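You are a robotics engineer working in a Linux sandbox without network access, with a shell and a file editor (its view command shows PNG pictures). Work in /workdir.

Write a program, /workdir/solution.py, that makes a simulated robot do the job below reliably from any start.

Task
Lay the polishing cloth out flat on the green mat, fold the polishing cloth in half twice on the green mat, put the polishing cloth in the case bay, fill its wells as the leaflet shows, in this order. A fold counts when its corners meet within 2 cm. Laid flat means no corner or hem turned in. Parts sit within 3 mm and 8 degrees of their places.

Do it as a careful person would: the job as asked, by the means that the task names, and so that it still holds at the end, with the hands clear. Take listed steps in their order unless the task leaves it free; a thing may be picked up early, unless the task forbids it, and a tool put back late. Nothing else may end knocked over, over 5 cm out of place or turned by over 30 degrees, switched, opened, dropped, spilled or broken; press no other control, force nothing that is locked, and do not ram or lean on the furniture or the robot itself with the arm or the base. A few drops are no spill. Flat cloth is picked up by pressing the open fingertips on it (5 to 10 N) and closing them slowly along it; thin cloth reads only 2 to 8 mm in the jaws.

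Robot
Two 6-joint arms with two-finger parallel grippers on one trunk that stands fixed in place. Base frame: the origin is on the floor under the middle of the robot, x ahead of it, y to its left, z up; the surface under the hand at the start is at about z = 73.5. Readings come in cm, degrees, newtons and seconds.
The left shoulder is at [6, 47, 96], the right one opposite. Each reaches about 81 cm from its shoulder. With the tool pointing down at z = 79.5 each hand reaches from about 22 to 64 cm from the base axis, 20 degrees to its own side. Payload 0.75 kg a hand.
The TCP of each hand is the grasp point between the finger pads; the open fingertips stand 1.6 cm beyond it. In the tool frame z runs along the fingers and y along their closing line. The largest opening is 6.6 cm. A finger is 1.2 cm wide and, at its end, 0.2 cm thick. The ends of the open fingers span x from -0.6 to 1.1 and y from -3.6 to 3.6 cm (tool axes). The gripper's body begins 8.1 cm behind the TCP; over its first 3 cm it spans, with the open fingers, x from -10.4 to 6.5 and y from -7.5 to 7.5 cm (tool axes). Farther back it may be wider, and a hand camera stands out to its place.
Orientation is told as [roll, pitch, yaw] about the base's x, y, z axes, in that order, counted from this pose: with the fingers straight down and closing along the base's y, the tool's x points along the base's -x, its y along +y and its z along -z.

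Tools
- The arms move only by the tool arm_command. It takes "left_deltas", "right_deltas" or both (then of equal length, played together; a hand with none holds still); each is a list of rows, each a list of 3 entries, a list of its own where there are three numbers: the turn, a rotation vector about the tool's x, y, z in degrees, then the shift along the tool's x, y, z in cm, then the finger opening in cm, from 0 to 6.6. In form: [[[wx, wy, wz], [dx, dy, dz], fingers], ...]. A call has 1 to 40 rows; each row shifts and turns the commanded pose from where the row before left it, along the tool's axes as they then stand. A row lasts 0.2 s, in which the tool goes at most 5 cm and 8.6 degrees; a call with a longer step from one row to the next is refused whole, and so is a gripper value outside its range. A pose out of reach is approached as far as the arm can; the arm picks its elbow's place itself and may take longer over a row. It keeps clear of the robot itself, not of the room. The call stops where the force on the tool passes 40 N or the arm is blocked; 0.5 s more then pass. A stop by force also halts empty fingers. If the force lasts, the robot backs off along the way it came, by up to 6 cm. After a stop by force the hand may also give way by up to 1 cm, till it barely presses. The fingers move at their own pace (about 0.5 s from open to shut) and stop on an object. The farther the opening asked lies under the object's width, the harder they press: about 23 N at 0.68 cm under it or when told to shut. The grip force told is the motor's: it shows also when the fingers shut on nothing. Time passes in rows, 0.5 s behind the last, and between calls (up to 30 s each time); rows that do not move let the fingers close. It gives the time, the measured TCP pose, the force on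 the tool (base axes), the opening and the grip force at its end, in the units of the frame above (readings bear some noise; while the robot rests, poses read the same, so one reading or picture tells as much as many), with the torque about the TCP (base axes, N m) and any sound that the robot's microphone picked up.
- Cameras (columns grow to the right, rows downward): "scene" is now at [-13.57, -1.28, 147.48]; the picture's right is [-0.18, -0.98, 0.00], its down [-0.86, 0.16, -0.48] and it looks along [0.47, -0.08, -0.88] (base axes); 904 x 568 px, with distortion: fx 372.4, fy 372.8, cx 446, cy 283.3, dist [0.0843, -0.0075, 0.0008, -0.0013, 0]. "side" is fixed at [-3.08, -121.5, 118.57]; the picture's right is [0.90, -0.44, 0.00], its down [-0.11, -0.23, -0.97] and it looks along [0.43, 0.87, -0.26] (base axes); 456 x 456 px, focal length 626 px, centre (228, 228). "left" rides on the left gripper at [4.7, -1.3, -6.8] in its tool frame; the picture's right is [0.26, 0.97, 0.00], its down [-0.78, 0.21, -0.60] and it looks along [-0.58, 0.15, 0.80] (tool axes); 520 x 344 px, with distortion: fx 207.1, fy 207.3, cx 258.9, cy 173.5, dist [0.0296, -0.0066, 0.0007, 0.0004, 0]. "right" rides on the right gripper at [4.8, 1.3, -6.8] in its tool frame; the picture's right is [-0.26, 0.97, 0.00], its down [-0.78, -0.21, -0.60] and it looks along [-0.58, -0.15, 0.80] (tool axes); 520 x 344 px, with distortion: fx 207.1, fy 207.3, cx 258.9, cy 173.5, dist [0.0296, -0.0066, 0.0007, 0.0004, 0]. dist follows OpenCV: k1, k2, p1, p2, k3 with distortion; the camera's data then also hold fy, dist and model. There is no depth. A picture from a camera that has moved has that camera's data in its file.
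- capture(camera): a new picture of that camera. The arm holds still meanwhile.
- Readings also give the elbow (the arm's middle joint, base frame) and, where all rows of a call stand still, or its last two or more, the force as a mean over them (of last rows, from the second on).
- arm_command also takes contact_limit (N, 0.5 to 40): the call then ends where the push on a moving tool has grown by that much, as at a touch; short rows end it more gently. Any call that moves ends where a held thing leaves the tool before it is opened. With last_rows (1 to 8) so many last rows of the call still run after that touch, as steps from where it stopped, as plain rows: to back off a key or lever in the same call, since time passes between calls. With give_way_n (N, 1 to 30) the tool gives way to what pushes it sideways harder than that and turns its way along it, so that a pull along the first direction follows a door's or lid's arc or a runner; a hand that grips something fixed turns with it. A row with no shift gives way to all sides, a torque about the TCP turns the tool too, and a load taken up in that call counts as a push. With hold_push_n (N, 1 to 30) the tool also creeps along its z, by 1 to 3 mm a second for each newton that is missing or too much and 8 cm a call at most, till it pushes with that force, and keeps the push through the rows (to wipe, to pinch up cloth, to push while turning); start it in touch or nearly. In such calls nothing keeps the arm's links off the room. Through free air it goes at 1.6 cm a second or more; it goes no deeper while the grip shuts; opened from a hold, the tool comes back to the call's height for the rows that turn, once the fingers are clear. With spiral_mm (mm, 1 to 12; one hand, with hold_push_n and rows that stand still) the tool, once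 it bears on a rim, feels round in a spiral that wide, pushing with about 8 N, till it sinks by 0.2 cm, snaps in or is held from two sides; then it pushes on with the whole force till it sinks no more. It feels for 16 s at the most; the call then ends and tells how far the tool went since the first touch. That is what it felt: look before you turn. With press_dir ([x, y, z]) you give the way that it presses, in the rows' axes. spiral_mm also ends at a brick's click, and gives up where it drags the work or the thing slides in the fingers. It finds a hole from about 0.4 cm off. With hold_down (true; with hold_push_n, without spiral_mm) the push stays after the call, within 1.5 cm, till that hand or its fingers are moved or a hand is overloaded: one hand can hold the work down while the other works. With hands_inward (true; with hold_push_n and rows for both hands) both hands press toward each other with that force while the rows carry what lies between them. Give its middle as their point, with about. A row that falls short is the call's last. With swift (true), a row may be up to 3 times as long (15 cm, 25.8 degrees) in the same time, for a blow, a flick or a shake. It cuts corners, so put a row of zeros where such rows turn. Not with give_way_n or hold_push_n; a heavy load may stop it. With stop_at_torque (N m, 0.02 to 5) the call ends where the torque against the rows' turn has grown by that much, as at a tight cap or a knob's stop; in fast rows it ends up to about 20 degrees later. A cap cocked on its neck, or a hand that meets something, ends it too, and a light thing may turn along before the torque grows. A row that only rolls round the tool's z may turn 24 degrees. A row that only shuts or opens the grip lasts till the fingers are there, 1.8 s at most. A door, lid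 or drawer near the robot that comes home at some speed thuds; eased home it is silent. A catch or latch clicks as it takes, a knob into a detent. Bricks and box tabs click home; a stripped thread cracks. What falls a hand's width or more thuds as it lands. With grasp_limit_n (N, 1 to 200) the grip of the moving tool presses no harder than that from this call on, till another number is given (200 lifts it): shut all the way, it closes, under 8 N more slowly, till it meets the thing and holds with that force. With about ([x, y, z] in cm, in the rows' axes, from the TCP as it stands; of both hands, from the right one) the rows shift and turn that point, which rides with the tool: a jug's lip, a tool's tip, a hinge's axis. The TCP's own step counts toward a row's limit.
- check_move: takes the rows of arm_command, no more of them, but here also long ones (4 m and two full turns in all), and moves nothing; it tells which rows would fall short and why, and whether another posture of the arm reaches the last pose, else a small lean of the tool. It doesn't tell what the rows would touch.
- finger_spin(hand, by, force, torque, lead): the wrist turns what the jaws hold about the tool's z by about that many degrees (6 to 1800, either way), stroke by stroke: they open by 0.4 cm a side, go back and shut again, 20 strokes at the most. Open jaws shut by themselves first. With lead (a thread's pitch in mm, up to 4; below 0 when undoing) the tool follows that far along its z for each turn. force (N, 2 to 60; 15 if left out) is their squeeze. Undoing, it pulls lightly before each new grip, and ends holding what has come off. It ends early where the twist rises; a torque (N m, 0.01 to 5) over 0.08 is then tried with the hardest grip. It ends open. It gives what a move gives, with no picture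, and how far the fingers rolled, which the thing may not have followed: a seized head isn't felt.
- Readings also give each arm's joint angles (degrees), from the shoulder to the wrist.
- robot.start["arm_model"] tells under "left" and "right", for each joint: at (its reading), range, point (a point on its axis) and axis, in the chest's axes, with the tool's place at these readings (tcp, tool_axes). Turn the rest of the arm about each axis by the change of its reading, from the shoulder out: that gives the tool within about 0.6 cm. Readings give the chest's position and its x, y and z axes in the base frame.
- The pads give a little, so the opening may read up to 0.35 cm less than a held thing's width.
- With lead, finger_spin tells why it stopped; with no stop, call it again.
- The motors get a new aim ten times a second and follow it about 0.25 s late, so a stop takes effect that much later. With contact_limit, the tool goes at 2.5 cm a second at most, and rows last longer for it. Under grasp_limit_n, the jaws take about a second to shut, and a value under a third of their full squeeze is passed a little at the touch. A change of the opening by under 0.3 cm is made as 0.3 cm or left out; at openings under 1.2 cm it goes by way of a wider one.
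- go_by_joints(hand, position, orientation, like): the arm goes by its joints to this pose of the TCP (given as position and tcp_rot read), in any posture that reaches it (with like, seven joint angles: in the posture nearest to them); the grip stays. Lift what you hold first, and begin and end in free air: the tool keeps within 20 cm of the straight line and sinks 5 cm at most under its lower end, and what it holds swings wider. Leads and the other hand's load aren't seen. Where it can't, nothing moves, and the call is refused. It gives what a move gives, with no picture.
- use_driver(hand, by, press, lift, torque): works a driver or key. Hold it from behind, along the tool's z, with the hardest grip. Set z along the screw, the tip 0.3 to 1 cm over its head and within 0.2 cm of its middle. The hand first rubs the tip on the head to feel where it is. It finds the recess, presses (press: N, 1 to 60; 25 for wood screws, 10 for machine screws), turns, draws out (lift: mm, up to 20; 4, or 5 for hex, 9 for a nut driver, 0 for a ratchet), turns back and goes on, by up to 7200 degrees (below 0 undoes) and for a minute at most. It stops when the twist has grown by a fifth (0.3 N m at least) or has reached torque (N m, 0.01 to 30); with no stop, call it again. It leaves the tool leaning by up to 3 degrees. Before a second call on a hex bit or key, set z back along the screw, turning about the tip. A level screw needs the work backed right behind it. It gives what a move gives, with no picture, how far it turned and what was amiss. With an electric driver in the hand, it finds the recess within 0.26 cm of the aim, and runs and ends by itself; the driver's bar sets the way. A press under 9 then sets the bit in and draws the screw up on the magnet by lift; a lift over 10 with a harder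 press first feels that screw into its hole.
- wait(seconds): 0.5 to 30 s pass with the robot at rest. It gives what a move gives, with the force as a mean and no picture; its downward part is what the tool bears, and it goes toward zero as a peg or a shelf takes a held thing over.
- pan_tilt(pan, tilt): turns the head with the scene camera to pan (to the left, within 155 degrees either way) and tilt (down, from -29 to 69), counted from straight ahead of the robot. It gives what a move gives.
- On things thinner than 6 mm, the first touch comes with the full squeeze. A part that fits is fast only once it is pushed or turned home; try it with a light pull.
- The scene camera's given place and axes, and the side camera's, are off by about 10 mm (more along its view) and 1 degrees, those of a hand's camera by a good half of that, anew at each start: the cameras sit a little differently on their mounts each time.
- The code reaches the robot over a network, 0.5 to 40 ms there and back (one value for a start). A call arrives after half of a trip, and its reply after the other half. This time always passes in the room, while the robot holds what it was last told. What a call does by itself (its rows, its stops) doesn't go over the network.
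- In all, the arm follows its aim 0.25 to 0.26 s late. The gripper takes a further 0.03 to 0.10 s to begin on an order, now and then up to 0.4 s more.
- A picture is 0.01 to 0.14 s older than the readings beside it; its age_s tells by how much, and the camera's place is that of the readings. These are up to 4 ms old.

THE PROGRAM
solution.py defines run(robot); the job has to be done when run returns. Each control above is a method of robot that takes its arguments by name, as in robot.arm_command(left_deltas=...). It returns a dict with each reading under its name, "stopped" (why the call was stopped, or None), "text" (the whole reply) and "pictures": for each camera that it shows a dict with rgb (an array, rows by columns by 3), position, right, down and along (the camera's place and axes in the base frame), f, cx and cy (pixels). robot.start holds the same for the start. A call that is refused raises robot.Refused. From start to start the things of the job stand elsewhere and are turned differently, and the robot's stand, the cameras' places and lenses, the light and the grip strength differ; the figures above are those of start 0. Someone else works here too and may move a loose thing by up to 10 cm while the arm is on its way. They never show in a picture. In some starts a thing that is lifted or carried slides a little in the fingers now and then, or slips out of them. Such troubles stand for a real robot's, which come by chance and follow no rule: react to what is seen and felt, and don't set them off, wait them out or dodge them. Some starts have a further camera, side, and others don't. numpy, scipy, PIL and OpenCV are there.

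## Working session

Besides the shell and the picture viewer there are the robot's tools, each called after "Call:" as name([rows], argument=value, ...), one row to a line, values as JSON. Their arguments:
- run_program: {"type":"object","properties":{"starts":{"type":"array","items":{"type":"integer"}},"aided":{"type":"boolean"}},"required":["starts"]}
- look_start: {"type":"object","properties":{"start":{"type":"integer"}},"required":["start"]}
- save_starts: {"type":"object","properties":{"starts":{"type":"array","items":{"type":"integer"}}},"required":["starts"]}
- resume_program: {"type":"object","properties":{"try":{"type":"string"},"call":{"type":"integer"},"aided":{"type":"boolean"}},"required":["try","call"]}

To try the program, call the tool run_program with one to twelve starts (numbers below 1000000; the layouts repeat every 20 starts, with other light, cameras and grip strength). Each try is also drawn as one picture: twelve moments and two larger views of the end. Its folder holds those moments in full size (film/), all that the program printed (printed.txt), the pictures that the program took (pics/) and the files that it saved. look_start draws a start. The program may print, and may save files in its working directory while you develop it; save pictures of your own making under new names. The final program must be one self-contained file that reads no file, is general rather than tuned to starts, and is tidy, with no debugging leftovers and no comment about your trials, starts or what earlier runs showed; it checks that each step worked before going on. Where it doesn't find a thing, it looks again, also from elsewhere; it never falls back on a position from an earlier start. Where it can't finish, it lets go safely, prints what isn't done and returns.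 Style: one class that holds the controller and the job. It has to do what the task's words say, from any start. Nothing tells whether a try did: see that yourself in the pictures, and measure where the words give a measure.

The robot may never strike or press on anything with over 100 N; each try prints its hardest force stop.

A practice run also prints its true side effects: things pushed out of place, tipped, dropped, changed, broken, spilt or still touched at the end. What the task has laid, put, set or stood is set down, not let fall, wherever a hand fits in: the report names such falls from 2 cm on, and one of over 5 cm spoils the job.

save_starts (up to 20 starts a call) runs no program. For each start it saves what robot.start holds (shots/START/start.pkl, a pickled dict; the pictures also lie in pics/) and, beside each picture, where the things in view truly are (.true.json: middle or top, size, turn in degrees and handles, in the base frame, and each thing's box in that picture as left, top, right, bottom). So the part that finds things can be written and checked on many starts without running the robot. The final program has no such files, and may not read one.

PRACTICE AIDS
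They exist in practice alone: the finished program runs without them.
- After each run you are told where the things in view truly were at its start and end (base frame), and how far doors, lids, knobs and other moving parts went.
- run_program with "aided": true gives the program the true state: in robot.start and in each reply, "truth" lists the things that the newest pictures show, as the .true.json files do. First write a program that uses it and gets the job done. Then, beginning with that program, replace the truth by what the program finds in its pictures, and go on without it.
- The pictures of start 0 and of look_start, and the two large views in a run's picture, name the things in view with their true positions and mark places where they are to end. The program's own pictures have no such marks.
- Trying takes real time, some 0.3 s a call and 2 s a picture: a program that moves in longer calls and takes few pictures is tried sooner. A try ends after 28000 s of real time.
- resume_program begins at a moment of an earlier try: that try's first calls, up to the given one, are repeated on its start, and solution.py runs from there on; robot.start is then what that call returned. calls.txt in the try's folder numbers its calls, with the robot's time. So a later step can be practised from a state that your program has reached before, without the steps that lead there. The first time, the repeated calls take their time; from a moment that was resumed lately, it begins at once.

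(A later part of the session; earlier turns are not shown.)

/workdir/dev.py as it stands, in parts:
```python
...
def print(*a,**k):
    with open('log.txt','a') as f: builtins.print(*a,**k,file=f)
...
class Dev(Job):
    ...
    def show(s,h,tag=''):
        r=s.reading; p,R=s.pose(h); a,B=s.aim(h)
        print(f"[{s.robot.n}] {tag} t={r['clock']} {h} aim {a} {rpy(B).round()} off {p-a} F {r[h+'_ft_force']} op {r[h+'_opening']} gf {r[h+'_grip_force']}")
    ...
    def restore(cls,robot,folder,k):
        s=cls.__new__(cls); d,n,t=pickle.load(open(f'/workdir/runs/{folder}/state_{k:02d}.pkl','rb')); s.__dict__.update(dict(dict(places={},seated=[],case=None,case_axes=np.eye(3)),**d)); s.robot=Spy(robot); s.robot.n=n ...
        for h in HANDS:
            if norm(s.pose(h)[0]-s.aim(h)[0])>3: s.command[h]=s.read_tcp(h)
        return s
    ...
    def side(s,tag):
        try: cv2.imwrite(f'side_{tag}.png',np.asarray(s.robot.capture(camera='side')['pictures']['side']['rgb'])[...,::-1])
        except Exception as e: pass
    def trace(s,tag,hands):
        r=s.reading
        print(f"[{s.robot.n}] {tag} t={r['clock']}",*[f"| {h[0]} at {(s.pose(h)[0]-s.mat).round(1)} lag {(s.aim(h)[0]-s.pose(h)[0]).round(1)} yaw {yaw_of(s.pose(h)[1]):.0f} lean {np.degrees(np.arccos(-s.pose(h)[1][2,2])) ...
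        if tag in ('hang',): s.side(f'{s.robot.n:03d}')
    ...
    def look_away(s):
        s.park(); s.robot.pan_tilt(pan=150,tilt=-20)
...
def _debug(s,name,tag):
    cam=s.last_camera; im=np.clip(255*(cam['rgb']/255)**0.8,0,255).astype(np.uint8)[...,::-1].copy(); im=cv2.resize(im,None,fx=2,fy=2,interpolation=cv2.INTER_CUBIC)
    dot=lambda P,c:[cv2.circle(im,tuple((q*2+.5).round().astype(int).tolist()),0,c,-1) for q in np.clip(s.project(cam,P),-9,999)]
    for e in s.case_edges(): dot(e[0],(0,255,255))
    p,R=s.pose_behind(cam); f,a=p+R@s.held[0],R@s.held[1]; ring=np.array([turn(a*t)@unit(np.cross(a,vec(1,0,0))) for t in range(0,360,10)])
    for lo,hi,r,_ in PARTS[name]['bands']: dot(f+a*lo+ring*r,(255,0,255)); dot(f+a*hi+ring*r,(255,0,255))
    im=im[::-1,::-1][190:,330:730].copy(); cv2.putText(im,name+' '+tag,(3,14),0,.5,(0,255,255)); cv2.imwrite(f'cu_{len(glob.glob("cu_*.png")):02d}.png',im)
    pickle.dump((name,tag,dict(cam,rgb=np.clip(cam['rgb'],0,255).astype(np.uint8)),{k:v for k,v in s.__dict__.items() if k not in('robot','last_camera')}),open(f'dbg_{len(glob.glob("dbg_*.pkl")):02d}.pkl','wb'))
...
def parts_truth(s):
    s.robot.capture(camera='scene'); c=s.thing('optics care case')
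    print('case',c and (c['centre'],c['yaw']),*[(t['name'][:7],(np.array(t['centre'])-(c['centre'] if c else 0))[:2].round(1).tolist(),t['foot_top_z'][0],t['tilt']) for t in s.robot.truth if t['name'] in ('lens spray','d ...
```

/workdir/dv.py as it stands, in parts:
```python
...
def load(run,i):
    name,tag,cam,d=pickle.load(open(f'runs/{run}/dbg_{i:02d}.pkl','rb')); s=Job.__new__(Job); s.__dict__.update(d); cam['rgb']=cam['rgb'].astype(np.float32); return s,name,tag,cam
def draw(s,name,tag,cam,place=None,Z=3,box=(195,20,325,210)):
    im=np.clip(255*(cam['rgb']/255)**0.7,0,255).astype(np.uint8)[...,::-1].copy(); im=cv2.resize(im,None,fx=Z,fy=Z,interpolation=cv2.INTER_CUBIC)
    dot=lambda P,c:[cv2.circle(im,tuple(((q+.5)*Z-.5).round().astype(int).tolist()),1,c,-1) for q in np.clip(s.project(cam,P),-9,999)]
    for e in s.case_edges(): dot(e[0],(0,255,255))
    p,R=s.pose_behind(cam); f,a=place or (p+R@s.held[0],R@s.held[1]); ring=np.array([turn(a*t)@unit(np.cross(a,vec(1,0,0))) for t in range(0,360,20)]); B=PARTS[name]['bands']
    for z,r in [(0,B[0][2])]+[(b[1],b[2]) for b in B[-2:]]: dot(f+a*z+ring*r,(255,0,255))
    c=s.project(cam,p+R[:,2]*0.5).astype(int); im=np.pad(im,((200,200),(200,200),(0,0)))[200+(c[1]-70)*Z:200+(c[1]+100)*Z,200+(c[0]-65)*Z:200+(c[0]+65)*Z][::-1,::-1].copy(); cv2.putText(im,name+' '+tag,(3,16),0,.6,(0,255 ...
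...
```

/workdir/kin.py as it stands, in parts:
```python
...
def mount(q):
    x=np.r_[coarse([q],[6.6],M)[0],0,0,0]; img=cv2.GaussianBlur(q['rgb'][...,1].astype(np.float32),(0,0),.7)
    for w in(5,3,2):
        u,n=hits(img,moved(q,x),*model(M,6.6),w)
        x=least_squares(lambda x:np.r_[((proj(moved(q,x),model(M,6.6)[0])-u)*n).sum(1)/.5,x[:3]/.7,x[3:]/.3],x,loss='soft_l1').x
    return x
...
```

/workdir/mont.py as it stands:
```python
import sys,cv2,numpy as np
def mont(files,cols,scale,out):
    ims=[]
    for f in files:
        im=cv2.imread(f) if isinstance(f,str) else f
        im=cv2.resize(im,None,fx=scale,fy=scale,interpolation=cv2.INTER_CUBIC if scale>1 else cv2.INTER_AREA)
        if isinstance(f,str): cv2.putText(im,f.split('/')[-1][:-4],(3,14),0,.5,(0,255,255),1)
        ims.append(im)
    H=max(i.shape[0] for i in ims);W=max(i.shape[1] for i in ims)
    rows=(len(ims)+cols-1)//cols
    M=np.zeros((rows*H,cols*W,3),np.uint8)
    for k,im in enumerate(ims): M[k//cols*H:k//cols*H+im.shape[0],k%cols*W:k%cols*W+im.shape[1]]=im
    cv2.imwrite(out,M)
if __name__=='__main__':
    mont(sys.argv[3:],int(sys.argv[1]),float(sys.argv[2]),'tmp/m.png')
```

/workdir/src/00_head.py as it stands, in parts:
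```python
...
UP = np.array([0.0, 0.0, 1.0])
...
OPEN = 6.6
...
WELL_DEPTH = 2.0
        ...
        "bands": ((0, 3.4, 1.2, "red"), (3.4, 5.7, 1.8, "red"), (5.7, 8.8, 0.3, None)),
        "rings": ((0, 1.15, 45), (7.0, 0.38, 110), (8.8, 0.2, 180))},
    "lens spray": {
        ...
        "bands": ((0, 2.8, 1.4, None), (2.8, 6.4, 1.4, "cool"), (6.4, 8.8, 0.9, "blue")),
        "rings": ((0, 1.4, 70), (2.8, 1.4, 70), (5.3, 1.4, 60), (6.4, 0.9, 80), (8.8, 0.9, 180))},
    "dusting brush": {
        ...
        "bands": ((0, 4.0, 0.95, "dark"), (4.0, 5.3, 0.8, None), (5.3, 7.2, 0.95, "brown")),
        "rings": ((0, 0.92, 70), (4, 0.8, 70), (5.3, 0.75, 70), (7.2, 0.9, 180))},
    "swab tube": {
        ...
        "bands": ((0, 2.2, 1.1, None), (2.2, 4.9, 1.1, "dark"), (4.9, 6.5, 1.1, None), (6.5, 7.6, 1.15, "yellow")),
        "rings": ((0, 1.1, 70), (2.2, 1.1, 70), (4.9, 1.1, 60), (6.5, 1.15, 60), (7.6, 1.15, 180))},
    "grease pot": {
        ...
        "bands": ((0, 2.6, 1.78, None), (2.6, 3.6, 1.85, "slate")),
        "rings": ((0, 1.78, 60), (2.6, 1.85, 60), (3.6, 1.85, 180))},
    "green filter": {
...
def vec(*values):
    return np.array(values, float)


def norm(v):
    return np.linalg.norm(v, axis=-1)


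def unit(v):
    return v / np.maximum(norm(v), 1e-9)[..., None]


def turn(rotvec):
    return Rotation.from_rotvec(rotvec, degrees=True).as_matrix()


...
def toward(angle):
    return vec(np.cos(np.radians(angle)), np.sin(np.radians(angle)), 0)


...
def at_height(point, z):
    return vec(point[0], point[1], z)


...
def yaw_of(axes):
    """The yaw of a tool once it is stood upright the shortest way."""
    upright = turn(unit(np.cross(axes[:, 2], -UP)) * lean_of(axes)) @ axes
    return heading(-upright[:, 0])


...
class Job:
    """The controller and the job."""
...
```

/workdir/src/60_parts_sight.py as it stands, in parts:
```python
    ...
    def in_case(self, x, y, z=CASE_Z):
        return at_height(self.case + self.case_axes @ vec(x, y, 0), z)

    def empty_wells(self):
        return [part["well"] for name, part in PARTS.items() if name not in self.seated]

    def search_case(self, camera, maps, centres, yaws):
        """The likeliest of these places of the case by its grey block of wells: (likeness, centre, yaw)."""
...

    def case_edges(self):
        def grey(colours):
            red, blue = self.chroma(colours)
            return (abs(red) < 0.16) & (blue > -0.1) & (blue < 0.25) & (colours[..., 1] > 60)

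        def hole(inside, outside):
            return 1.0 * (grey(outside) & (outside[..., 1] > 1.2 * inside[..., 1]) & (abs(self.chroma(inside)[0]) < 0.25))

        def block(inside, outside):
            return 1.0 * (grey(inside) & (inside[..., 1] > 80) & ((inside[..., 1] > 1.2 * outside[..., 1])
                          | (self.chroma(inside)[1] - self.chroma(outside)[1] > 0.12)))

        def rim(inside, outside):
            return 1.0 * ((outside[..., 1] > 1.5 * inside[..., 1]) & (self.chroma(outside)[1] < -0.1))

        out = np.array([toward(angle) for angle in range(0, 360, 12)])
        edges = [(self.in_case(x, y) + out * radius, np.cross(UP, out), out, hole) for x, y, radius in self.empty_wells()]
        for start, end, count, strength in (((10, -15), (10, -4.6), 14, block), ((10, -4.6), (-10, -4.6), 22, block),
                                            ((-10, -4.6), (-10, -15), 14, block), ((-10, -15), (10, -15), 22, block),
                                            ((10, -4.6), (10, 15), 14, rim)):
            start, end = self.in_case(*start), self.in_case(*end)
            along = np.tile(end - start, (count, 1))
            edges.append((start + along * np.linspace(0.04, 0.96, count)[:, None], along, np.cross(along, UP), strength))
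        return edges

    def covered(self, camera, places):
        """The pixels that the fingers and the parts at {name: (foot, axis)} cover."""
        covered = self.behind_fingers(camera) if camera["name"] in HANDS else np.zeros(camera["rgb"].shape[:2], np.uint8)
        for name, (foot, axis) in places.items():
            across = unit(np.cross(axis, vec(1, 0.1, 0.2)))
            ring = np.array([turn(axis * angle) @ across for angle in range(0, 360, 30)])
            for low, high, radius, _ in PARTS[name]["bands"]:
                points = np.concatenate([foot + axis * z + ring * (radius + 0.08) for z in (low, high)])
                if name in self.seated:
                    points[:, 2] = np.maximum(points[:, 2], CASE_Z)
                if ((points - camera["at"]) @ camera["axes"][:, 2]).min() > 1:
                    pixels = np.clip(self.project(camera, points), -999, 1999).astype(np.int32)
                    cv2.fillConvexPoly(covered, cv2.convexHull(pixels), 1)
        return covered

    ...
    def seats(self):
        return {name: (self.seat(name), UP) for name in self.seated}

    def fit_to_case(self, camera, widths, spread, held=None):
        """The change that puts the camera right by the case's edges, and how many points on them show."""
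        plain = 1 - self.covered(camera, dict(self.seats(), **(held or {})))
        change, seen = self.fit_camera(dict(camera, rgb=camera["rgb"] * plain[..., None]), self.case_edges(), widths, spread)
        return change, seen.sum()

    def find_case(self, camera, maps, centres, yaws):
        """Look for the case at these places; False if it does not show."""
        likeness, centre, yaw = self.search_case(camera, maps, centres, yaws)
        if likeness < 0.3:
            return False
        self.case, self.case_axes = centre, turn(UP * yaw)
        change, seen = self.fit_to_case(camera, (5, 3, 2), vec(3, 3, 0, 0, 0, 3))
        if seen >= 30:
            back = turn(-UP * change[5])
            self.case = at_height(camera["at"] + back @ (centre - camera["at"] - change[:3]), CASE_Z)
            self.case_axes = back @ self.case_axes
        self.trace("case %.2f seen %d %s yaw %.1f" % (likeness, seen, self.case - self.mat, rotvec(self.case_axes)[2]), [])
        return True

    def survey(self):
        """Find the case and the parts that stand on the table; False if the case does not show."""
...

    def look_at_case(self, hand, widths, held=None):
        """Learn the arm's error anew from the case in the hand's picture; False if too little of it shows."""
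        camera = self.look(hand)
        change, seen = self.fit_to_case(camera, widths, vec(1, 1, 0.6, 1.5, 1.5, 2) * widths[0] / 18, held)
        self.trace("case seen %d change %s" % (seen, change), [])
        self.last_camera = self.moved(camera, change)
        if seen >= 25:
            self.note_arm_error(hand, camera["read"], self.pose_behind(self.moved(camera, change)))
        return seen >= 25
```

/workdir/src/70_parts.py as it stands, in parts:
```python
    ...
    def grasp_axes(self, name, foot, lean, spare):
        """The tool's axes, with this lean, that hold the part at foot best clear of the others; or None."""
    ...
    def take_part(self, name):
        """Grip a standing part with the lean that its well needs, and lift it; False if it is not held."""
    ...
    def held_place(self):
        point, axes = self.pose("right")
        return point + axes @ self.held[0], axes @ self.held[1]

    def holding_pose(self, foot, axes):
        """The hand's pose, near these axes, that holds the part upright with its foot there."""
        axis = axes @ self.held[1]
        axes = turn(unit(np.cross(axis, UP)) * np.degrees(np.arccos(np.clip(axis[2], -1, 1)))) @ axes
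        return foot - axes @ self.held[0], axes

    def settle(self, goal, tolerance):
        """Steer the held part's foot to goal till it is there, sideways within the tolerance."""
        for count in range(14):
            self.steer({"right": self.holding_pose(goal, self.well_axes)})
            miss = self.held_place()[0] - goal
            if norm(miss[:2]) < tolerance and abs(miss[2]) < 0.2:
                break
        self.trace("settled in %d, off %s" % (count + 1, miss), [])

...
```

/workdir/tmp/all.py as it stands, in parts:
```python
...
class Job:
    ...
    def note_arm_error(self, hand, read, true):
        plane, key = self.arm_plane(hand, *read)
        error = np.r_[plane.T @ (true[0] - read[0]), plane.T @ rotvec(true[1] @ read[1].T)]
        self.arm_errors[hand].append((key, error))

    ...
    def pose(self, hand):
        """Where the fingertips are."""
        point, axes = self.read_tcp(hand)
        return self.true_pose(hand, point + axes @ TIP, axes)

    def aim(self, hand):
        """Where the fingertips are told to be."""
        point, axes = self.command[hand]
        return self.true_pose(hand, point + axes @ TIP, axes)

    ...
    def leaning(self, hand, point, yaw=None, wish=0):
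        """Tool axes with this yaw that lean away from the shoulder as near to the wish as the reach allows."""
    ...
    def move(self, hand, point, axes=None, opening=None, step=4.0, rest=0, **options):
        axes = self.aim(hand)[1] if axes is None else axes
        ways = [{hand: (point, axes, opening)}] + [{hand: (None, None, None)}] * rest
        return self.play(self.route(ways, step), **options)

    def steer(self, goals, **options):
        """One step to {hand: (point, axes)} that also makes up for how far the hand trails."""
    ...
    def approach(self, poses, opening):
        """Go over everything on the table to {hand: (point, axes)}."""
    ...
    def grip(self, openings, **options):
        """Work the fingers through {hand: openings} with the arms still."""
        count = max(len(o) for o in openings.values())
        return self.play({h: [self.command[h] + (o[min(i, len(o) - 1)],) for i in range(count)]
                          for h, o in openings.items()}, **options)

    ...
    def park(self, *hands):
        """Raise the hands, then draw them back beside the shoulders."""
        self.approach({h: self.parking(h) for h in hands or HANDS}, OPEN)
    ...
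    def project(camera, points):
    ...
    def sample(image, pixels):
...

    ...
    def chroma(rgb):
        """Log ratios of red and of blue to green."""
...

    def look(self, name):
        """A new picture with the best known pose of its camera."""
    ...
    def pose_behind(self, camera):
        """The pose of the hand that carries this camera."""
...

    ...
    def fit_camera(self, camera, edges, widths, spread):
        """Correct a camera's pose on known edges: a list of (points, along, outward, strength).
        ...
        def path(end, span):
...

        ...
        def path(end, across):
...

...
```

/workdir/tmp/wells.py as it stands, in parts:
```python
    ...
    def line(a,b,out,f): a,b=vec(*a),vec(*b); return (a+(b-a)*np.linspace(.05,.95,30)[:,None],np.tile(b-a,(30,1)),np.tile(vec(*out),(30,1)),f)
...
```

View /workdir/tmp/m.png

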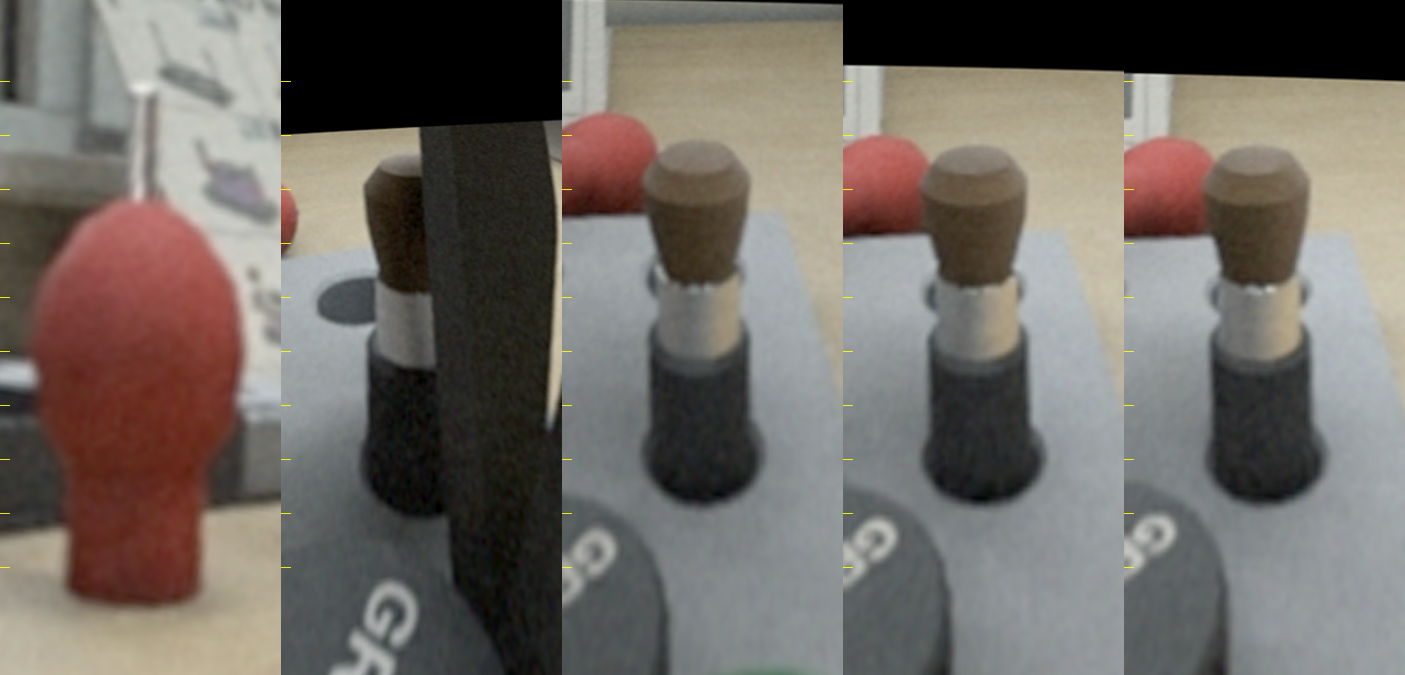

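```bash
cd /workdir; python3 - <<'EOF'
def sub(p,a,b):
    t=open(p).read(); assert t.count(a)==1,(p,a,t.count(a)); open(p,'w').write(t.replace(a,b))
H='src/00_head.py'
sub(H,"((0, 1.15, 45), (7.0, 0.38, 110), (8.8, 0.2, 180))","((0, 1.18, 40), (6.8, 0.33, 110), (8.8, 0.17, 180))")
sub(H,"((0, 1.4, 70), (2.8, 1.4, 70), (5.3, 1.4, 60), (6.4, 0.9, 80), (8.8, 0.9, 180))","((0, 1.4, 70), (2.37, 1.41, 70), (5.0, 1.41, 60), (6.26, 0.94, 80), (8.8, 0.8, 180))")
sub(H,"((0, 0.92, 70), (4, 0.8, 70), (5.3, 0.75, 70), (7.2, 0.9, 180))","((0, 0.95, 70), (4.1, 0.8, 70), (5.3, 0.74, 70), (7.2, 0.68, 180))")
sub(H,"((0, 1.1, 70), (2.2, 1.1, 70), (4.9, 1.1, 60), (6.5, 1.15, 60), (7.6, 1.15, 180))","((0, 1.1, 70), (2.53, 1.11, 70), (5.1, 1.11, 60), (6.35, 1.16, 60), (7.55, 1.17, 180))")
sub(H,"((0, 1.78, 60), (2.6, 1.85, 60), (3.6, 1.85, 180))","((0, 1.8, 60), (2.6, 1.86, 60), (3.6, 1.85, 180))")
S='src/60_parts_sight.py'
t=open(S).read()
a=t.index("    def case_edges(self):"); b=t.index("    def covered(self")
t=t[:a]+'''    def case_edges(self, camera, focus=None):
        """The rims of the empty wells and of their block; the well of the part named as focus counts most."""
        def grey(colours):
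            red, blue = self.chroma(colours)
            return (abs(red) < 0.16) & (blue > -0.1) & (blue < 0.25) & (colours[..., 1] > 50)

        def hole(inside, outside):
            return 1.0 * (grey(outside) & (outside[..., 1] > 1.2 * inside[..., 1]) & (abs(self.chroma(inside)[0]) < 0.25))

        def near_side(inside, outside):
            return 1.0 * (grey(inside) & grey(outside) & (inside[..., 1] > 1.12 * outside[..., 1] + 4))

        def far_side(inside, outside):
            return 1.0 * (grey(inside) & (inside[..., 1] > 80) & ((inside[..., 1] > 1.2 * outside[..., 1])
                          | (self.chroma(inside)[1] - self.chroma(outside)[1] > 0.12)))

        def rim(inside, outside):
            return 1.0 * ((outside[..., 1] > 1.5 * inside[..., 1]) & (self.chroma(outside)[1] < -0.1))

        edges = []
        for name in (name for name in PARTS if name not in self.seated):
            x, y, radius = PARTS[name]["well"]
            out = np.array([toward(angle) for angle in range(0, 360, 3 if name == focus else 12)])
            edges.append((self.in_case(x, y) + out * radius, np.cross(UP, out), out, hole))
        for start, end, count in (((10, -15), (10, -4.6), 14), ((10, -4.6), (-10, -4.6), 22), ((-10, -4.6), (-10, -15), 14),
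                                  ((-10, -15), (10, -15), 22), ((10, -4.6), (10, 15), 14)):
            strength = rim if end[1] > 0 else far_side
            start, end = self.in_case(*start), self.in_case(*end)
            if (camera["at"] - start) @ unit(np.cross(end - start, UP)) > 1:
                strength = near_side
            along = np.tile(end - start, (count, 1))
            edges.append((start + along * np.linspace(0.04, 0.96, count)[:, None], along, np.cross(along, UP), strength))
        return edges

'''+t[b:]
t=t.replace('''    def empty_wells(self):
        return [part["well"] for name, part in PARTS.items() if name not in self.seated]

''','')
a=t.index("    def fit_to_case(self"); b=t.index("    def find_case(self")
t=t[:a]+'''    def fit_to_case(self, camera, widths, spread, held=None):
        """The change that puts the camera right by the case's edges, and how many points on them show."""
        places = self.seats()
        if held:
            point, axes = self.pose_behind(camera)
            places[held] = (point + axes @ self.held[0], axes @ self.held[1])
        plain = 1 - self.covered(camera, places)
        change, seen = self.fit_camera(dict(camera, rgb=camera["rgb"] * plain[..., None]),
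                                       self.case_edges(camera, held), widths, spread)
        return change, seen.sum()

'''+t[b:]
a=t.index("    def look_at_case(self")
t=t[:a]+'''    def fit_held(self, camera, name):
        """Find how the part sits between the fingers, from the edges of its rings; False if they do not show."""
        view = dict(camera, at=self.mount["right"][0], axes=self.mount["right"][1])
        rgb = cv2.GaussianBlur(camera["rgb"], (0, 0), 1)
        level = cv2.GaussianBlur(rgb, (0, 0), 5).mean(-1, keepdims=True) + 12
        gx, gy = (cv2.Sobel(rgb, -1, *order, scale=1 / 8) / level for order in ((1, 0), (0, 1)))
        slopes = np.stack([(gy * gy).mean(-1), -2 * (gx * gy).mean(-1), (gx * gx).mean(-1)], -1)
        foot, axis = self.held
        near = unit(np.cross(axis, np.cross(view["at"] - foot, axis)))
        frame = np.stack([near, np.cross(axis, near), axis])
        arcs = [(z, radius, angle) for z, radius, half in PARTS[name]["rings"]
                for angle in np.linspace(-half, half, 24 if z == 0 or half == 180 else 12)]
        points = foot + np.array([toward(angle) * radius + UP * z for z, radius, angle in arcs]) @ frame
        along = np.array([toward(angle + 90) for _, _, angle in arcs]) @ frame
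        u, v = unit(self.project(view, points + along * 1e-2) - self.project(view, points)).T
        change = np.zeros(4)
        for halves, counts in (((1.2, 0, 1.6, 24), (25, 1, 17, 17)), ((0.15, 0.1, 0.3, 3), (7, 5, 7, 7)),
                               ((0.05, 0.04, 0.1, 1), (5, 5, 5, 5))):
            steps = np.meshgrid(*(np.linspace(-half, half, count) for half, count in zip(halves, counts)))
            changes = change + np.stack(steps, -1).reshape(-1, 4)
            moved = points @ turn(changes[:, 3:] * vec(0, -1, 0)) + changes[:, None, :3]
            slope = (self.sample(slopes, self.project(view, moved)) * np.stack([u * u, u * v, v * v], -1)).sum(-1)
            slope = np.sqrt(np.maximum(slope, 0))
            scores = (slope / (slope + 0.05)).mean(1)
            best = (scores - 0.02 * np.minimum(norm(changes / vec(0.5, 0.2, 0.5, 2.5)), 8)).argmax()
            change = changes[best]
        self.trace("held %.2f change %s" % (scores[best], change), [])
        if scores[best] > 0.42:
            tilt = turn(vec(0, change[3], 0))
            self.held = (tilt @ foot + change[:3], tilt @ axis)
        return scores[best] > 0.42

    def look_at_case(self, widths, spread, held=None):
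        """Learn the right arm's error anew from the case in its hand's picture; False if too little of it shows."""
        camera = self.look("right")
        if held:
            self.fit_held(camera, held)
        change, seen = self.fit_to_case(camera, widths, vec(*spread), held)
        self.trace("case seen %d change %s" % (seen, change), [])
        self.last_camera = self.moved(camera, change)
        if seen >= 25:
            self.note_arm_error("right", camera["read"], self.pose_behind(self.moved(camera, change)))
        return seen >= 25
'''
open(S,'w').write(t)
P='src/70_parts.py'
t=open(P).read()
a=t.index("    def settle(self")
t=t[:a]+'''    def hold_over(self, seat, heights, axes):
        for height in heights:
            self.steer({"right": self.holding_pose(seat + UP * (WELL_DEPTH + height), axes)})

    def lower_into(self, seat):
        """Lower the held part step by step till it meets something; gives how high over its seat it then is.

        The steps never turn back, so that the joints' friction stays the same.
        """
        free, patience = self.reading["right_ft_force"][2], 8
        log = []
        for _ in range(36):
            foot = self.held_place()[0]
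            height, goal, drop = foot[2] - seat[2], seat, 0.25
            if height < WELL_DEPTH - 0.5:
                goal, drop = foot, 0.35
            elif WELL_DEPTH + 0.35 < height < WELL_DEPTH + 0.9 and norm((foot - seat)[:2]) > 0.08 and patience:
                drop, patience = 0.04, patience - 1
            point, axes = self.pose("right")
            self.steer({"right": (point + at_height(goal, foot[2] - drop) - foot, axes)})
            push = self.reading["right_ft_force"][2] - free
            log.append("%s F%.0f" % ((self.held_place()[0] - seat).round(2), self.reading["right_ft_force"][2]))
            if push > 12 or push > 7 and foot[2] - self.held_place()[0][2] < drop / 2 or height < -0.6:
                break
        self.trace("lowered F%.0f " % free + " ".join(log), [])
        return self.held_place()[0][2] - seat[2]

    def insert_part(self, name):
        hand, seat = "right", self.seat(name)
        axes = self.grasp_axes(name, seat + UP, self.lean, 1.2)
        point = at_height(self.holding_pose(seat, axes)[0], self.aim(hand)[0][2]) - toward(yaw_of(axes)) * 2
        self.approach({hand: (point, self.leaning(hand, point, yaw_of(axes), self.lean))}, 0)
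        self.look_at_case((16, 8, 3, 2), (1, 1, 0.5, 1.2, 1.2, 1.5), name)
        self.debug(name, "high")
        for attempt in range(3):
            self.move(hand, *self.holding_pose(seat + UP * (WELL_DEPTH + 6), axes), step=2)
            self.hold_over(seat, (5, 4.5), axes)
            self.look_at_case((7, 3, 2), (0.5, 0.5, 0.15, 0.3, 0.3, 0.7), name)
            self.debug(name, "mid")
            self.hold_over(seat, (3.7, 3.1, 2.6, 2.2), axes)
            self.look_at_case((3, 2), (0.2, 0.2, 0, 0, 0, 0.3), name)
            self.debug(name, "low")
            if self.lower_into(seat) < 1.0:
                break
            self.look_at_case((3, 2), (0.2, 0.2, 0, 0, 0, 0.3), name)
            self.debug(name, "stall")
        self.grip({hand: [self.reading[hand + "_opening"] + 1.3] * 2})
        start, turned = self.pose(hand)
        for height in (0.5, 1.5, 3, 5):
            self.steer({hand: (start + UP * height, turned)})
        self.move(hand, self.aim(hand)[0] + UP * 4)
        self.seated.append(name)
'''
open(P,'w').write(t)
sub('dev.py',"for e in s.case_edges(): dot","for e in s.case_edges(cam): dot")
sub('dev.py',"    for lo,hi,r,_ in PARTS[name]['bands']: dot(f+a*lo+ring*r,(255,0,255)); dot(f+a*hi+ring*r,(255,0,255))","    for z,r,_ in PARTS[name]['rings']: dot(f+a*z+ring*r,(255,0,255))")
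sub('dv.py',"for e in s.case_edges(): dot","for e in s.case_edges(cam): dot")
sub('dv.py',"for z,r in [(0,B[0][2])]+[(b[1],b[2]) for b in B[-2:]]: dot","for z,r,_ in PARTS[name]['rings']: dot")
EOF
cat > tmp/x.py <<'EOF'
from dv import *
Job.trace=lambda s,t,h:print(t,end=' | ')
for i in (0,1,5,6,10,11,13,14,16,17,19,20,24,25):
    s,name,tag,cam=load('072_start0',i); print(name,tag,end=' '); s.fit_held(cam,name)
    print(*s.fit_to_case(cam,(7,3,2),vec(.5,.5,.3,.5,.5,.7),name))
EOF
python3 - < tmp/x.py
cat > solution.py <<'EOF'
import sys; sys.path.insert(0,'/workdir')
from dev import *
from dev import print
def run(robot):
    s=Dev.restore(robot,'067_start0',6)
    try:
        s.survey()
        p=s.in_case(-13,-8,90); s.approach({'right':(p,s.leaning('right',p,0))},OPEN); s.look_at_case((18,9,4,2),(1,1,.6,1.5,1.5,2))
        for name in PARTS:
            if s.take_part(name): s.insert_part(name)
            else: print('FAILED to take',name); break
            s.survey()
        s.park(); parts_truth(s)
    finally: s.look_away()
EOF
```

```text
dust blower high held 0.79 change [ 0.1  -0.03 -0.55 -1.5 ] | [-0.05  0.01 -0.01 -0.02 -0.15  0.02] 115
dust blower low held 0.74 change [ 0.03 -0.1  -0.4   0.5 ] | [-0.03  0.04 -0.   -0.15 -0.1  -0.04] 100
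lens spray high held 0.59 change [ 0.3  -0.03 -0.45  0.  ] | [ 0.01 -0.    0.01  0.    0.04  0.01] 68
lens spray low held 0.69 change [ 0.3  -0.02 -0.45  0.  ] | [ 0.19 -0.14 -0.09  0.68  0.75  0.23] 69
dusting brush high held 0.67 change [ 0.   0.  -0.4  0. ] | [ 0.05 -0.02  0.01  0.06  0.15 -0.03] 96
dusting brush low held 0.57 change [ 0.05  0.   -0.4   0.5 ] | [-0.02  0.04 -0.02 -0.13 -0.11  0.04] 109
swab tube high held 0.59 change [-0.   -0.03 -0.05  0.5 ] | [-0.04 -0.04  0.01  0.1  -0.09  0.23] 97
swab tube low held 0.70 change [-0.03 -0.02 -0.05  0.5 ] | [ 0.1  -0.02  0.01  0.1   0.39 -0.14] 83
grease pot high held 0.58 change [ 0.   -0.02 -0.2   0.5 ] | [-0.06  0.13  0.02 -0.36 -0.18  0.01] 90
grease pot low held 0.76 change [ 0.   -0.02 -0.2   1.  ] | [ 0.04 -0.3   0.04  1.31  0.1  -0.46] 88
green filter high held 0.61 change [ 0.17 -0.08 -0.05  0.5 ] | [-0.04 -0.   -0.05  0.06 -0.14 -0.03] 44
green filter low held 0.67 change [ 0.22 -0.05 -0.15  0.  ] | [-0.33  0.24 -0.08 -1.23 -1.99  0.61] 95
red filter high held 0.66 change [ 0.12 -0.05 -0.1   0.5 ] | [ 0.02 -0.04  0.02  0.11  0.04  0.04] 26
red filter low held 0.68 change [ 0.12 -0.03 -0.05  0.5 ] | [ 0.03  0.24 -0.02 -0.66 -0.03 -0.41] 62
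```

Call:
resume_program(try="067_start0", call=181, aided=true)

```text
start 0: the program ran to its end; ended at 568 s after 387 calls; force stops 0; side effects: none; picture: runs/074_start0/film.png
truly, at the start (base frame, cm): polishing cloth middle [51.6, 38.3, 74.9], its own corners [[55.9, 45.3, 72.0], [48.5, 39.7, 73.6], [42.5, 30.1, 73.6], [62.6, 35.6, 73.6]], 27% lying open; green mat top [51.0, 6.0, 73.7], turned -90.0 degrees; case bay top [56.5, -25.0, 73.9], turned -90.0 degrees; lens spray middle [32.7, -27.9, 77.9], turned 76.0 degrees; dust blower middle [41.3, -27.2, 77.9], turned -83.0 degrees; swab tube middle [33.1, -17.2, 77.3], turned -169.0 degrees; dusting brush middle [42.0, -33.4, 77.1], turned -109.0 degrees; grease pot middle [41.3, -20.6, 75.3], turned 159.0 degrees; colour filter middle [36.6, -38.0, 75.1], turned -121.0 degrees; colour filter middle [49.2, -49.6, 75.1], turned 172.0 degrees; optics care case middle [56.5, -30.0, 74.7], turned -90.0 degrees; narrow copper plate middle [37.0, -49.5, 74.9], turned -90.0 degrees; wide copper plate middle [37.0, -54.5, 74.9], turned -90.0 degrees; plate rest middle [37.0, -58.5, 74.1], turned 0.0 degrees; wide copper plate middle [37.0, -61.3, 74.9], turned -90.0 degrees; lower cell frame middle [47.0, -60.0, 74.1], turned -90.0 degrees
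truly, at the end (base frame, cm): polishing cloth middle [55.2, -22.8, 74.3], its own corners [[62.8, -15.7, 74.7], [62.4, -15.9, 74.2], [62.4, -16.1, 74.0], [61.3, -15.7, 74.5]], 26% lying open; green mat top [51.0, 6.0, 73.7], turned -90.0 degrees; case bay top [56.1, -25.1, 73.9], turned -90.0 degrees; lens spray middle [63.3, -37.4, 78.3], turned 91.0 degrees; dust blower middle [63.2, -42.3, 78.3], turned -126.0 degrees; swab tube middle [57.9, -37.3, 77.7], turned 157.0 degrees; dusting brush middle [57.7, -42.3, 77.5], turned -124.0 degrees; grease pot middle [53.5, -39.8, 75.7], turned 130.0 degrees; colour filter middle [48.8, -37.3, 75.5], turned -132.0 degrees; colour filter middle [48.8, -42.2, 75.5], turned -176.0 degrees; narrow copper plate middle [37.0, -49.5, 74.9], turned -90.0 degrees; wide copper plate middle [37.0, -54.5, 74.9], turned -90.0 degrees; plate rest middle [37.0, -58.5, 74.1], turned 0.0 degrees; wide copper plate middle [37.0, -61.3, 74.9], turned -90.0 degrees; narrow copper plate middle [37.0, -66.7, 74.9], turned -90.0 degrees; lower cell frame middle [47.0, -60.0, 74.1], turned -90.0 degrees
```

```bash
cd /workdir; grep -v "^\[[0-9]*\] \(dust blower\|lens spray\|dusting brush\|swab tube\|grease pot\|green filter\|red filter\) [01]\|lifted\| seen 0" runs/074_start0/log.txt | sed 's/ t=[0-9.]*//; s/  */ /g' | cut -c1-620
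```

```text
[183] case 0.92 seen 272 [ 5.67 -36.04 2.2 ] yaw 0.5
[185] case seen 289 change [0.86 1.46 0.52 0.05 0.7 0.07]
[198] at part, off [ 0.03 0.02 -0.01] | r at [ -9.5 -32.8 3.3] lag [-0.1 0. -0.2] yaw 48 lean 3 F [-4.9, -2.4, 2.4] op 5.57 gf 0.0
[202] held 0.74 change [ 0.1 -0.07 -0.6 -1. ]
[202] case seen 145 change [ 1.06 0.75 0.12 -0.1 1.73 0.79]
[206] held 0.73 change [0. 0. 0. 0.]
[206] case seen 118 change [-0.16 0.2 0.06 -0.71 0.17 -0.12]
[211] held 0.72 change [0. 0. 0. 0.]
[211] case seen 98 change [-0. -0.02 0. 0. 0. 0.2 ]
[228] lowered F3 [-0.22 -0.08 3.62] F3 [-0.19 -0.11 3.21] F2 [ 0.06 -0.09 2.95] F0 [ 0.03 -0.07 2.8 ] F1 [ 0.1 -0.09 2.63] F2 [ 0.26 -0.04 2.63] F2 [-0.01 -0.07 1.98] F0 [-0.03 -0.06 1.93] F0 [-0.03 -0.06 1.93] F2 [0.03 0.1 1.93] F2 [0.03 0.08 1.72] F3 [0.03 0.06 1.61] F3 [0.08 0.04 1.42] F4 [-0.01 0.01 0.9 ] F2 [0.01 0.02 0.75] F5 [0.14 0.02 0.73] F7 [0.29 0.03 0.73] F10
[236] case 0.88 seen 235 [ 5.68 -36.05 2.2 ] yaw 0.4
[249] at part, off [ 0.02 -0.06 -0.02] | r at [-18.1 -33.8 3.4] lag [-0.4 -0.4 -0.4] yaw 33 lean 0 F [1.5, 2.0, 3.3] op 4.8 gf 0.0
[253] held 0.60 change [ 0.4 -0.03 -0.4 1. ]
[253] case seen 66 change [-0.65 0.36 -0.01 -0.62 -2.05 -0.06]
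[257] held 0.66 change [0. 0. 0. 0.]
[257] case seen 85 change [ 0.22 -0.2 -0.05 0.5 0.28 0.4 ]
[262] held 0.66 change [0. 0. 0. 0.]
[262] case seen 67 change [-0.05 -0.11 0. 0. 0. 0.02]
[282] lowered F-4 [0.05 0.02 4.64] F-1 [0.31 0.08 4.63] F1 [-0.16 -0.02 3.7 ] F-3 [-0.17 -0.01 3.67] F-1 [0.09 0.02 4.01] F-0 [0.29 0.08 4. ] F1 [-0.2 -0.02 2.96] F-2 [-0.13 -0.02 3.04] F-1 [0.09 0.03 3.18] F1 [0.25 0.07 3.19] F1 [-0.05 -0. 2.43] F0 [ 0.05 -0.01 2.42] F2 [0.09 0.01 2.32] F1 [0.08 0.02 2.11] F1 [0.06 0.11 1.81] F1 [0.05 0.07 1.6 ] F1 [0.07 0.08 1.54] F2 [0.06 0.07 1.23] F1 [0.06 0.09 1.1 ] F2 [0.06 0.1 1. ] F3
[283] held 0.60 change [-0.02 0.02 -0.1 -1.5 ]
[283] case seen 31 change [-0.01 0.03 0. 0. 0. -0.3 ]
[287] held 0.66 change [0.05 0. 0.05 1. ]
[287] case seen 87 change [ 0.43 -0.09 -0.26 0.72 0.43 0.54]
[292] held 0.67 change [0. 0. 0. 0.]
[292] case seen 69 change [0.07 0.02 0. 0. 0. 0.2 ]
[313] lowered F-1 [ 0.21 -0. 4.65] F0 [-0.2 -0.07 3.87] F-2 [-0.25 -0.01 3.85] F-2 [0.2 0.11 4.2 ] F-0 [0.28 0.13 3.97] F0 [-0.26 0.03 2.93] F-2 [-0.19 0.02 3.11] F-1 [0.11 0.08 3.29] F0 [0.33 0.13 3.28] F2 [-0.24 0. 2.24] F-2 [-0.2 0.02 2.25] F-1 [0.04 0.05 2.21] F1 [0.15 0.06 2.17] F2 [0.3 0.09 2.05] F3 [0.01 0.06 0.94] F-3 [0.01 0.05 0.93] F0 [0.02 0.05 0.91] F0 [0.06 0.03 0.82] F2 [0.08 0.04 0.58] F3 [0.08 0.02 0.39] F5 [0.11 0.03 0.36] F9
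[321] case 0.83 seen 200 [ 5.38 -36.11 2.2 ] yaw 0.1
[333] at part, off [-0.1 -0.07 -0.13] | r at [ -8.8 -39.1 2.5] lag [ 0.3 -0.1 -0.1] yaw 20 lean 0 F [-7.4, -1.9, 2.0] op 3.87 gf 0.0
[337] held 0.65 change [ 0.07 0.03 -0.45 0.5 ]
[337] case seen 133 change [-0.31 -0.03 -0.01 0.2 -1.16 0.09]
[341] held 0.69 change [ 0. 0. -0.05 -0.5 ]
[341] case seen 160 change [-0.07 -0.06 -0.07 0.11 -0.1 -0.21]
[346] held 0.59 change [0.03 0. 0. 0. ]
[346] case seen 115 change [ 0.04 -0.02 0. 0. 0. 0.29]
[363] lowered F4 [0.05 0.11 4.01] F3 [0.18 0.11 3.9 ] F3 [-0.01 -0.03 3.54] F2 [-0. -0.02 3.38] F4 [ 0.02 -0.05 3.13] F2 [ 0.01 -0.06 2.9 ] F3 [-0.05 -0.08 2.57] F2 [-0.03 -0.08 2.55] F3 [-0.12 -0.09 2.29] F2 [-0.12 -0.06 2.2 ] F5 [-0.04 -0.03 1.77] F3 [-0.05 -0.03 1.56] F3 [-0.05 -0.02 1.22] F2 [-0.06 -0.06 0.84] F2 [-0.06 -0.05 0.57] F4 [-0.04 -0.05 0.55] F6 [ 0.03 -0.03 0.54] F11
[371] case 0.82 seen 169 [ 5.39 -36.13 2.2 ] yaw -0.0
[382] at part, off [-0. -0. -0.06] | r at [-17.9 -23.3 3.9] lag [-0.3 -0.3 -0.3] yaw 45 lean 0 F [1.0, 1.7, 3.5] op 4.26 gf 0.0
[386] held 0.60 change [-0.05 -0.03 -0.1 0.5 ]
[386] case seen 88 change [-0.22 -0.55 0.02 1.13 -0.44 -0.1 ]
[390] held 0.68 change [0. 0. 0. 0.]
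[390] case seen 115 change [-0.03 -0.22 -0.03 0.4 -0.05 -0.39]
[395] held 0.72 change [0. 0. 0. 0.]
[395] case seen 89 change [ 0.01 0.07 0. 0. 0. -0.26]
[413] lowered F3 [-0.03 0.08 3.92] F3 [-0.01 0.09 3.64] F4 [-0.01 0.08 3.38] F4 [-0.03 0.08 3.18] F3 [-0.12 -0.02 2.78] F3 [-0.15 -0.1 2.63] F2 [-0.22 -0.15 2.41] F1 [ 0.05 -0.09 2.28] F1 [ 0.05 -0.09 2.21] F1 [ 0.2 -0.04 2.11] F3 [ 0.27 -0.06 1.93] F4 [ 0.04 -0.04 1.47] F2 [ 0.04 -0.02 1.38] F2 [ 0.03 -0.04 1.05] F3 [ 0.03 -0.04 0.72] F3 [ 0.09 -0.04 0.34] F4 [ 0.16 -0.02 0.32] F7 [ 0.19 -0. 0.33] F11
[421] case 0.75 seen 136 [ 5.39 -36.13 2.2 ] yaw -0.0
[431] at part, off [-0.17 0.07 0. ] | r at [ -9.9 -26.7 1.9] lag [-0.4 -0.1 -0.4] yaw 35 lean 0 F [-0.6, -0.4, 3.4] op 5.66 gf 0.1
[435] held 0.71 change [ -0.28 -0.05 0.15 -15. ]
[435] case seen 99 change [ 0.25 -0.06 -0.01 0.31 0.68 0.11]
[439] held 0.69 change [0. 0. 0. 0.]
[439] case seen 91 change [-0.14 0.05 -0.04 0.44 -0.13 0.04]
[444] held 0.71 change [0. 0. 0. 0.]
[444] case seen 81 change [-0.04 0.09 0. 0. 0. 0.86]
[463] lowered F2 [0.07 0.08 3.93] F2 [0.11 0.08 3.81] F3 [-0.02 0.04 3.53] F3 [-0.08 0.03 3.22] F3 [-0.06 0.03 2.99] F2 [-0.15 0.01 2.62] F3 [-0.23 0.01 2.36] F2 [0.01 0.03 2.41] F1 [-0.04 0. 2.15] F2 [0.13 0.06 1.91] F2 [0.29 0.13 1.84] F3 [0.14 0.07 1.53] F4 [0.17 0.09 1.52] F5 [0.23 0.17 1.42] F4 [0.35 0.19 1.34] F6 [0.46 0.2 1.27] F8 [0.45 0.16 0.66] F5 [0.45 0.2 0.6 ] F8 [0.46 0.17 0.5 ] F12
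[471] case 0.71 seen 106 [ 5.32 -36.15 2.2 ] yaw -0.2
[480] at part, off [0.19 0.05 0.1 ] | r at [ -1.2 -56. 1.8] lag [-0.1 -0. -0.2] yaw -3 lean 1 F [-1.4, -0.7, 4.5] op 5.2 gf 0.0
[484] held 0.69 change [ 0.12 -0.01 -0.25 1. ]
[484] case seen 67 change [ 0.21 0.01 0.17 -0. 0.44 -0.19]
[488] held 0.66 change [ 0. -0.02 0. 0. ]
[488] case seen 122 change [-0.11 0.3 -0.16 -1.14 -0.33 -0.42]
[493] held 0.66 change [0. 0. 0. 0.]
[493] case seen 81 change [ 0.12 -0. 0. 0. 0. 0.7 ]
[508] lowered F4 [0. 0.02 3.9 ] F4 [-0.05 -0.02 3.56] F3 [0. 0. 3.34] F3 [0.01 0. 3.11] F3 [-0. -0.01 2.85] F2 [-0.03 0. 2.57] F3 [0. 0.01 2.36] F3 [ 0.01 -0.01 2.04] F4 [-0. -0.02 1.88] F5 [ 0.1 -0. 1.82] F6 [ 0.14 -0.01 1.44] F4 [ 0.14 -0. 1.12] F4 [0.16 0. 0.79] F4 [0.13 0.07 0.52] F6 [0.14 0.06 0.51] F12
[516] case 0.70 seen 78 [ 5.34 -36.25 2.2 ] yaw -0.3
[525] at part, off [0.06 0.09 0.04] | r at [-14. -43.8 1.7] lag [-0.5 -0.3 -0.4] yaw 15 lean 0 F [0.9, 0.8, 3.4] op 5.15 gf 0.1
[529] held 0.68 change [ 0.07 -0.05 -0.05 0.5 ]
[529] case seen 36 change [ 0.06 0.1 -0.04 -0.35 0.28 -0.44]
[533] held 0.66 change [ 0.03 0. -0.05 0. ]
[533] case seen 90 change [-0.02 -0.24 0.01 0.37 -0.07 -0.33]
[538] held 0.67 change [0. 0. 0. 0.]
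[538] case seen 51 change [0.01 0.01 0. 0. 0. 0.05]
[556] lowered F2 [-0.11 0.05 3.86] F4 [-0.13 0.02 3.58] F3 [-0.26 0. 3.1 ] F3 [-0.31 -0.04 2.75] F2 [0.11 0.09 2.71] F2 [0.13 0.09 2.71] F2 [0.26 0.12 2.71] F1 [ 0.05 -0.02 2.5 ] F0 [ 0.05 -0. 2.44] F1 [ 0.05 -0.02 2.31] F2 [ 0.01 -0.03 2.16] F3 [-0.04 -0.07 1.83] F4 [-0.03 -0.06 1.72] F6 [ 0.02 -0.09 1.45] F4 [ 0.03 -0.07 1.06] F4 [ 0. -0.08 0.65] F3 [ 0.03 -0.1 0.41] F5 [ 0.04 -0.1 0.39] F12
[564] case 0.69 seen 52 [ 5.36 -36.56 2.2 ] yaw -0.1
case None ('lens sp', [63.3, -37.4], 73.9, 0) ('dust bl', [63.2, -42.3], 73.9, 0) ('swab tu', [57.9, -37.3], 73.9, 0) ('dusting', [57.7, -42.3], 73.9, 0) ('grease ', [53.5, -39.8], 73.9, 0) ('colour ', [48.8, -37.3], 73.9, 0) ('colour ', [48.8, -42.2], 73.9, 0)
```

```bash
cd /workdir; cat > tmp/x.py <<'EOF'
from dv import *
out=[]
import glob
n=len(glob.glob('runs/074_start0/dbg_*.pkl'))
for i in range(n):
    s,name,tag,c=load('074_start0',i)
    d=(c['at']-s.case)@s.case_axes
    if d[0]<-12.5 and len(out)<3:
        print(i,name,tag,d)
        y,z=np.meshgrid(np.arange(0,-18,-.0166667),np.arange(1,-4,-.0166667))
        X=s.case+np.stack([-10+0*y,y,z],-1)@s.case_axes.T
        im=np.clip(255*(cv2.remap(c['rgb'],*s.project(c,X).astype(np.float32).transpose(2,0,1),cv2.INTER_CUBIC).clip(0)/255)**.7,0,255).astype(np.uint8)[...,::-1].copy()
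        for zz in (0,-2,-2.4): [cv2.line(im,(x,int((1-zz)*60)),(x+10,int((1-zz)*60)),(0,255,255)) for x in range(0,1080,100)]
        out.append(im)
S=pickle.load(open('runs/073_start0/side.pkl','rb'))
mont(out,1,1,'tmp/m.png')
for k in (0,2): cv2.imwrite(f'tmp/side{k}.png',cv2.resize(np.clip(255*(S[k][1]['rgb']/255)**.7,0,255).astype(np.uint8)[::-1,::-1,::-1],None,fx=2.5,fy=2.5,interpolation=cv2.INTER_CUBIC))
EOF
rm -f tmp/m.png; python3 - < tmp/x.py; grep -h -A12 "case" shots/0/*scene*.true.json shots/0/pics/*scene*.true.json 2>/dev/null | tr -d ' \n' | cut -c1-1200
```

```text
18 green filter high [-12.66 -11.88  19.21]
21 red filter high [-13.28  -6.22  19.24]
{"time_s":0.0,"things":[{"name":"polishingcloth","centre":[51.6,38.3,74.9],"corners":[[42.5,30.1,73.6],[57.3,29.7,73.9],[62.6,35.6,73.6],[50.4,48.1,72.9]],"top_z":78.7,"own_corners":[[55.9,45.3,72.0],[48.5,39.7,73.6],[42.5,30.1,73.6],[62.6,35.6,73.6]],"lies_open":0.27,"box":[190,180,284,243]},{"name":"greenmat","top":[51.0,6.0,73.7],"size":[37.0,37.0],"yaw":-90.0},{"name":"casebay","top":[56.5,-25.0,73.9],"size":[19.2,19.2],"yaw":-90.0},{"name":"lensspray","centre":[32.7,-27.9,77.9],"size":[2.8,2.8,8.8],"yaw":76.0,"tilt":0,"foot_top_z":[73.5,82.3],"box":[513,214,531,245]},{"name":"dustblower","centre":[41.3,-27.2,77.9],"size":[3.8,3.6,8.8],"yaw":-83.0,"tilt":0,"foot_top_z":[73.5,82.3],"box":[502,187,517,216]},{"name":"swabtube","centre":[33.1,-17.2,77.3],"size":[2.3,2.3,7.6],"yaw":-169.0,"tilt":0,"foot_top_z":[73.5,81.1],"box":[471,222,483,249]},{"name":"dustingbrush","centre":[42.0,-33.4,77.1],"size":[2.0,1.9,7.2],"yaw":-109.0,"tilt":0,"foot_top_z":[73.5,80.7],"box":[526,184,540,210]},{"name":"greasepot","centre":[41.3,-20.6,75.3],"size":[3.7,3.7,3.6],"yaw":159.0,"tilt":0,"foot_top_z":[73.5,77.1],"box":[475,201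,490,222]},{"name":"colourfilter","centre":[36.6,-38.0,75.1],"size":[3.
```

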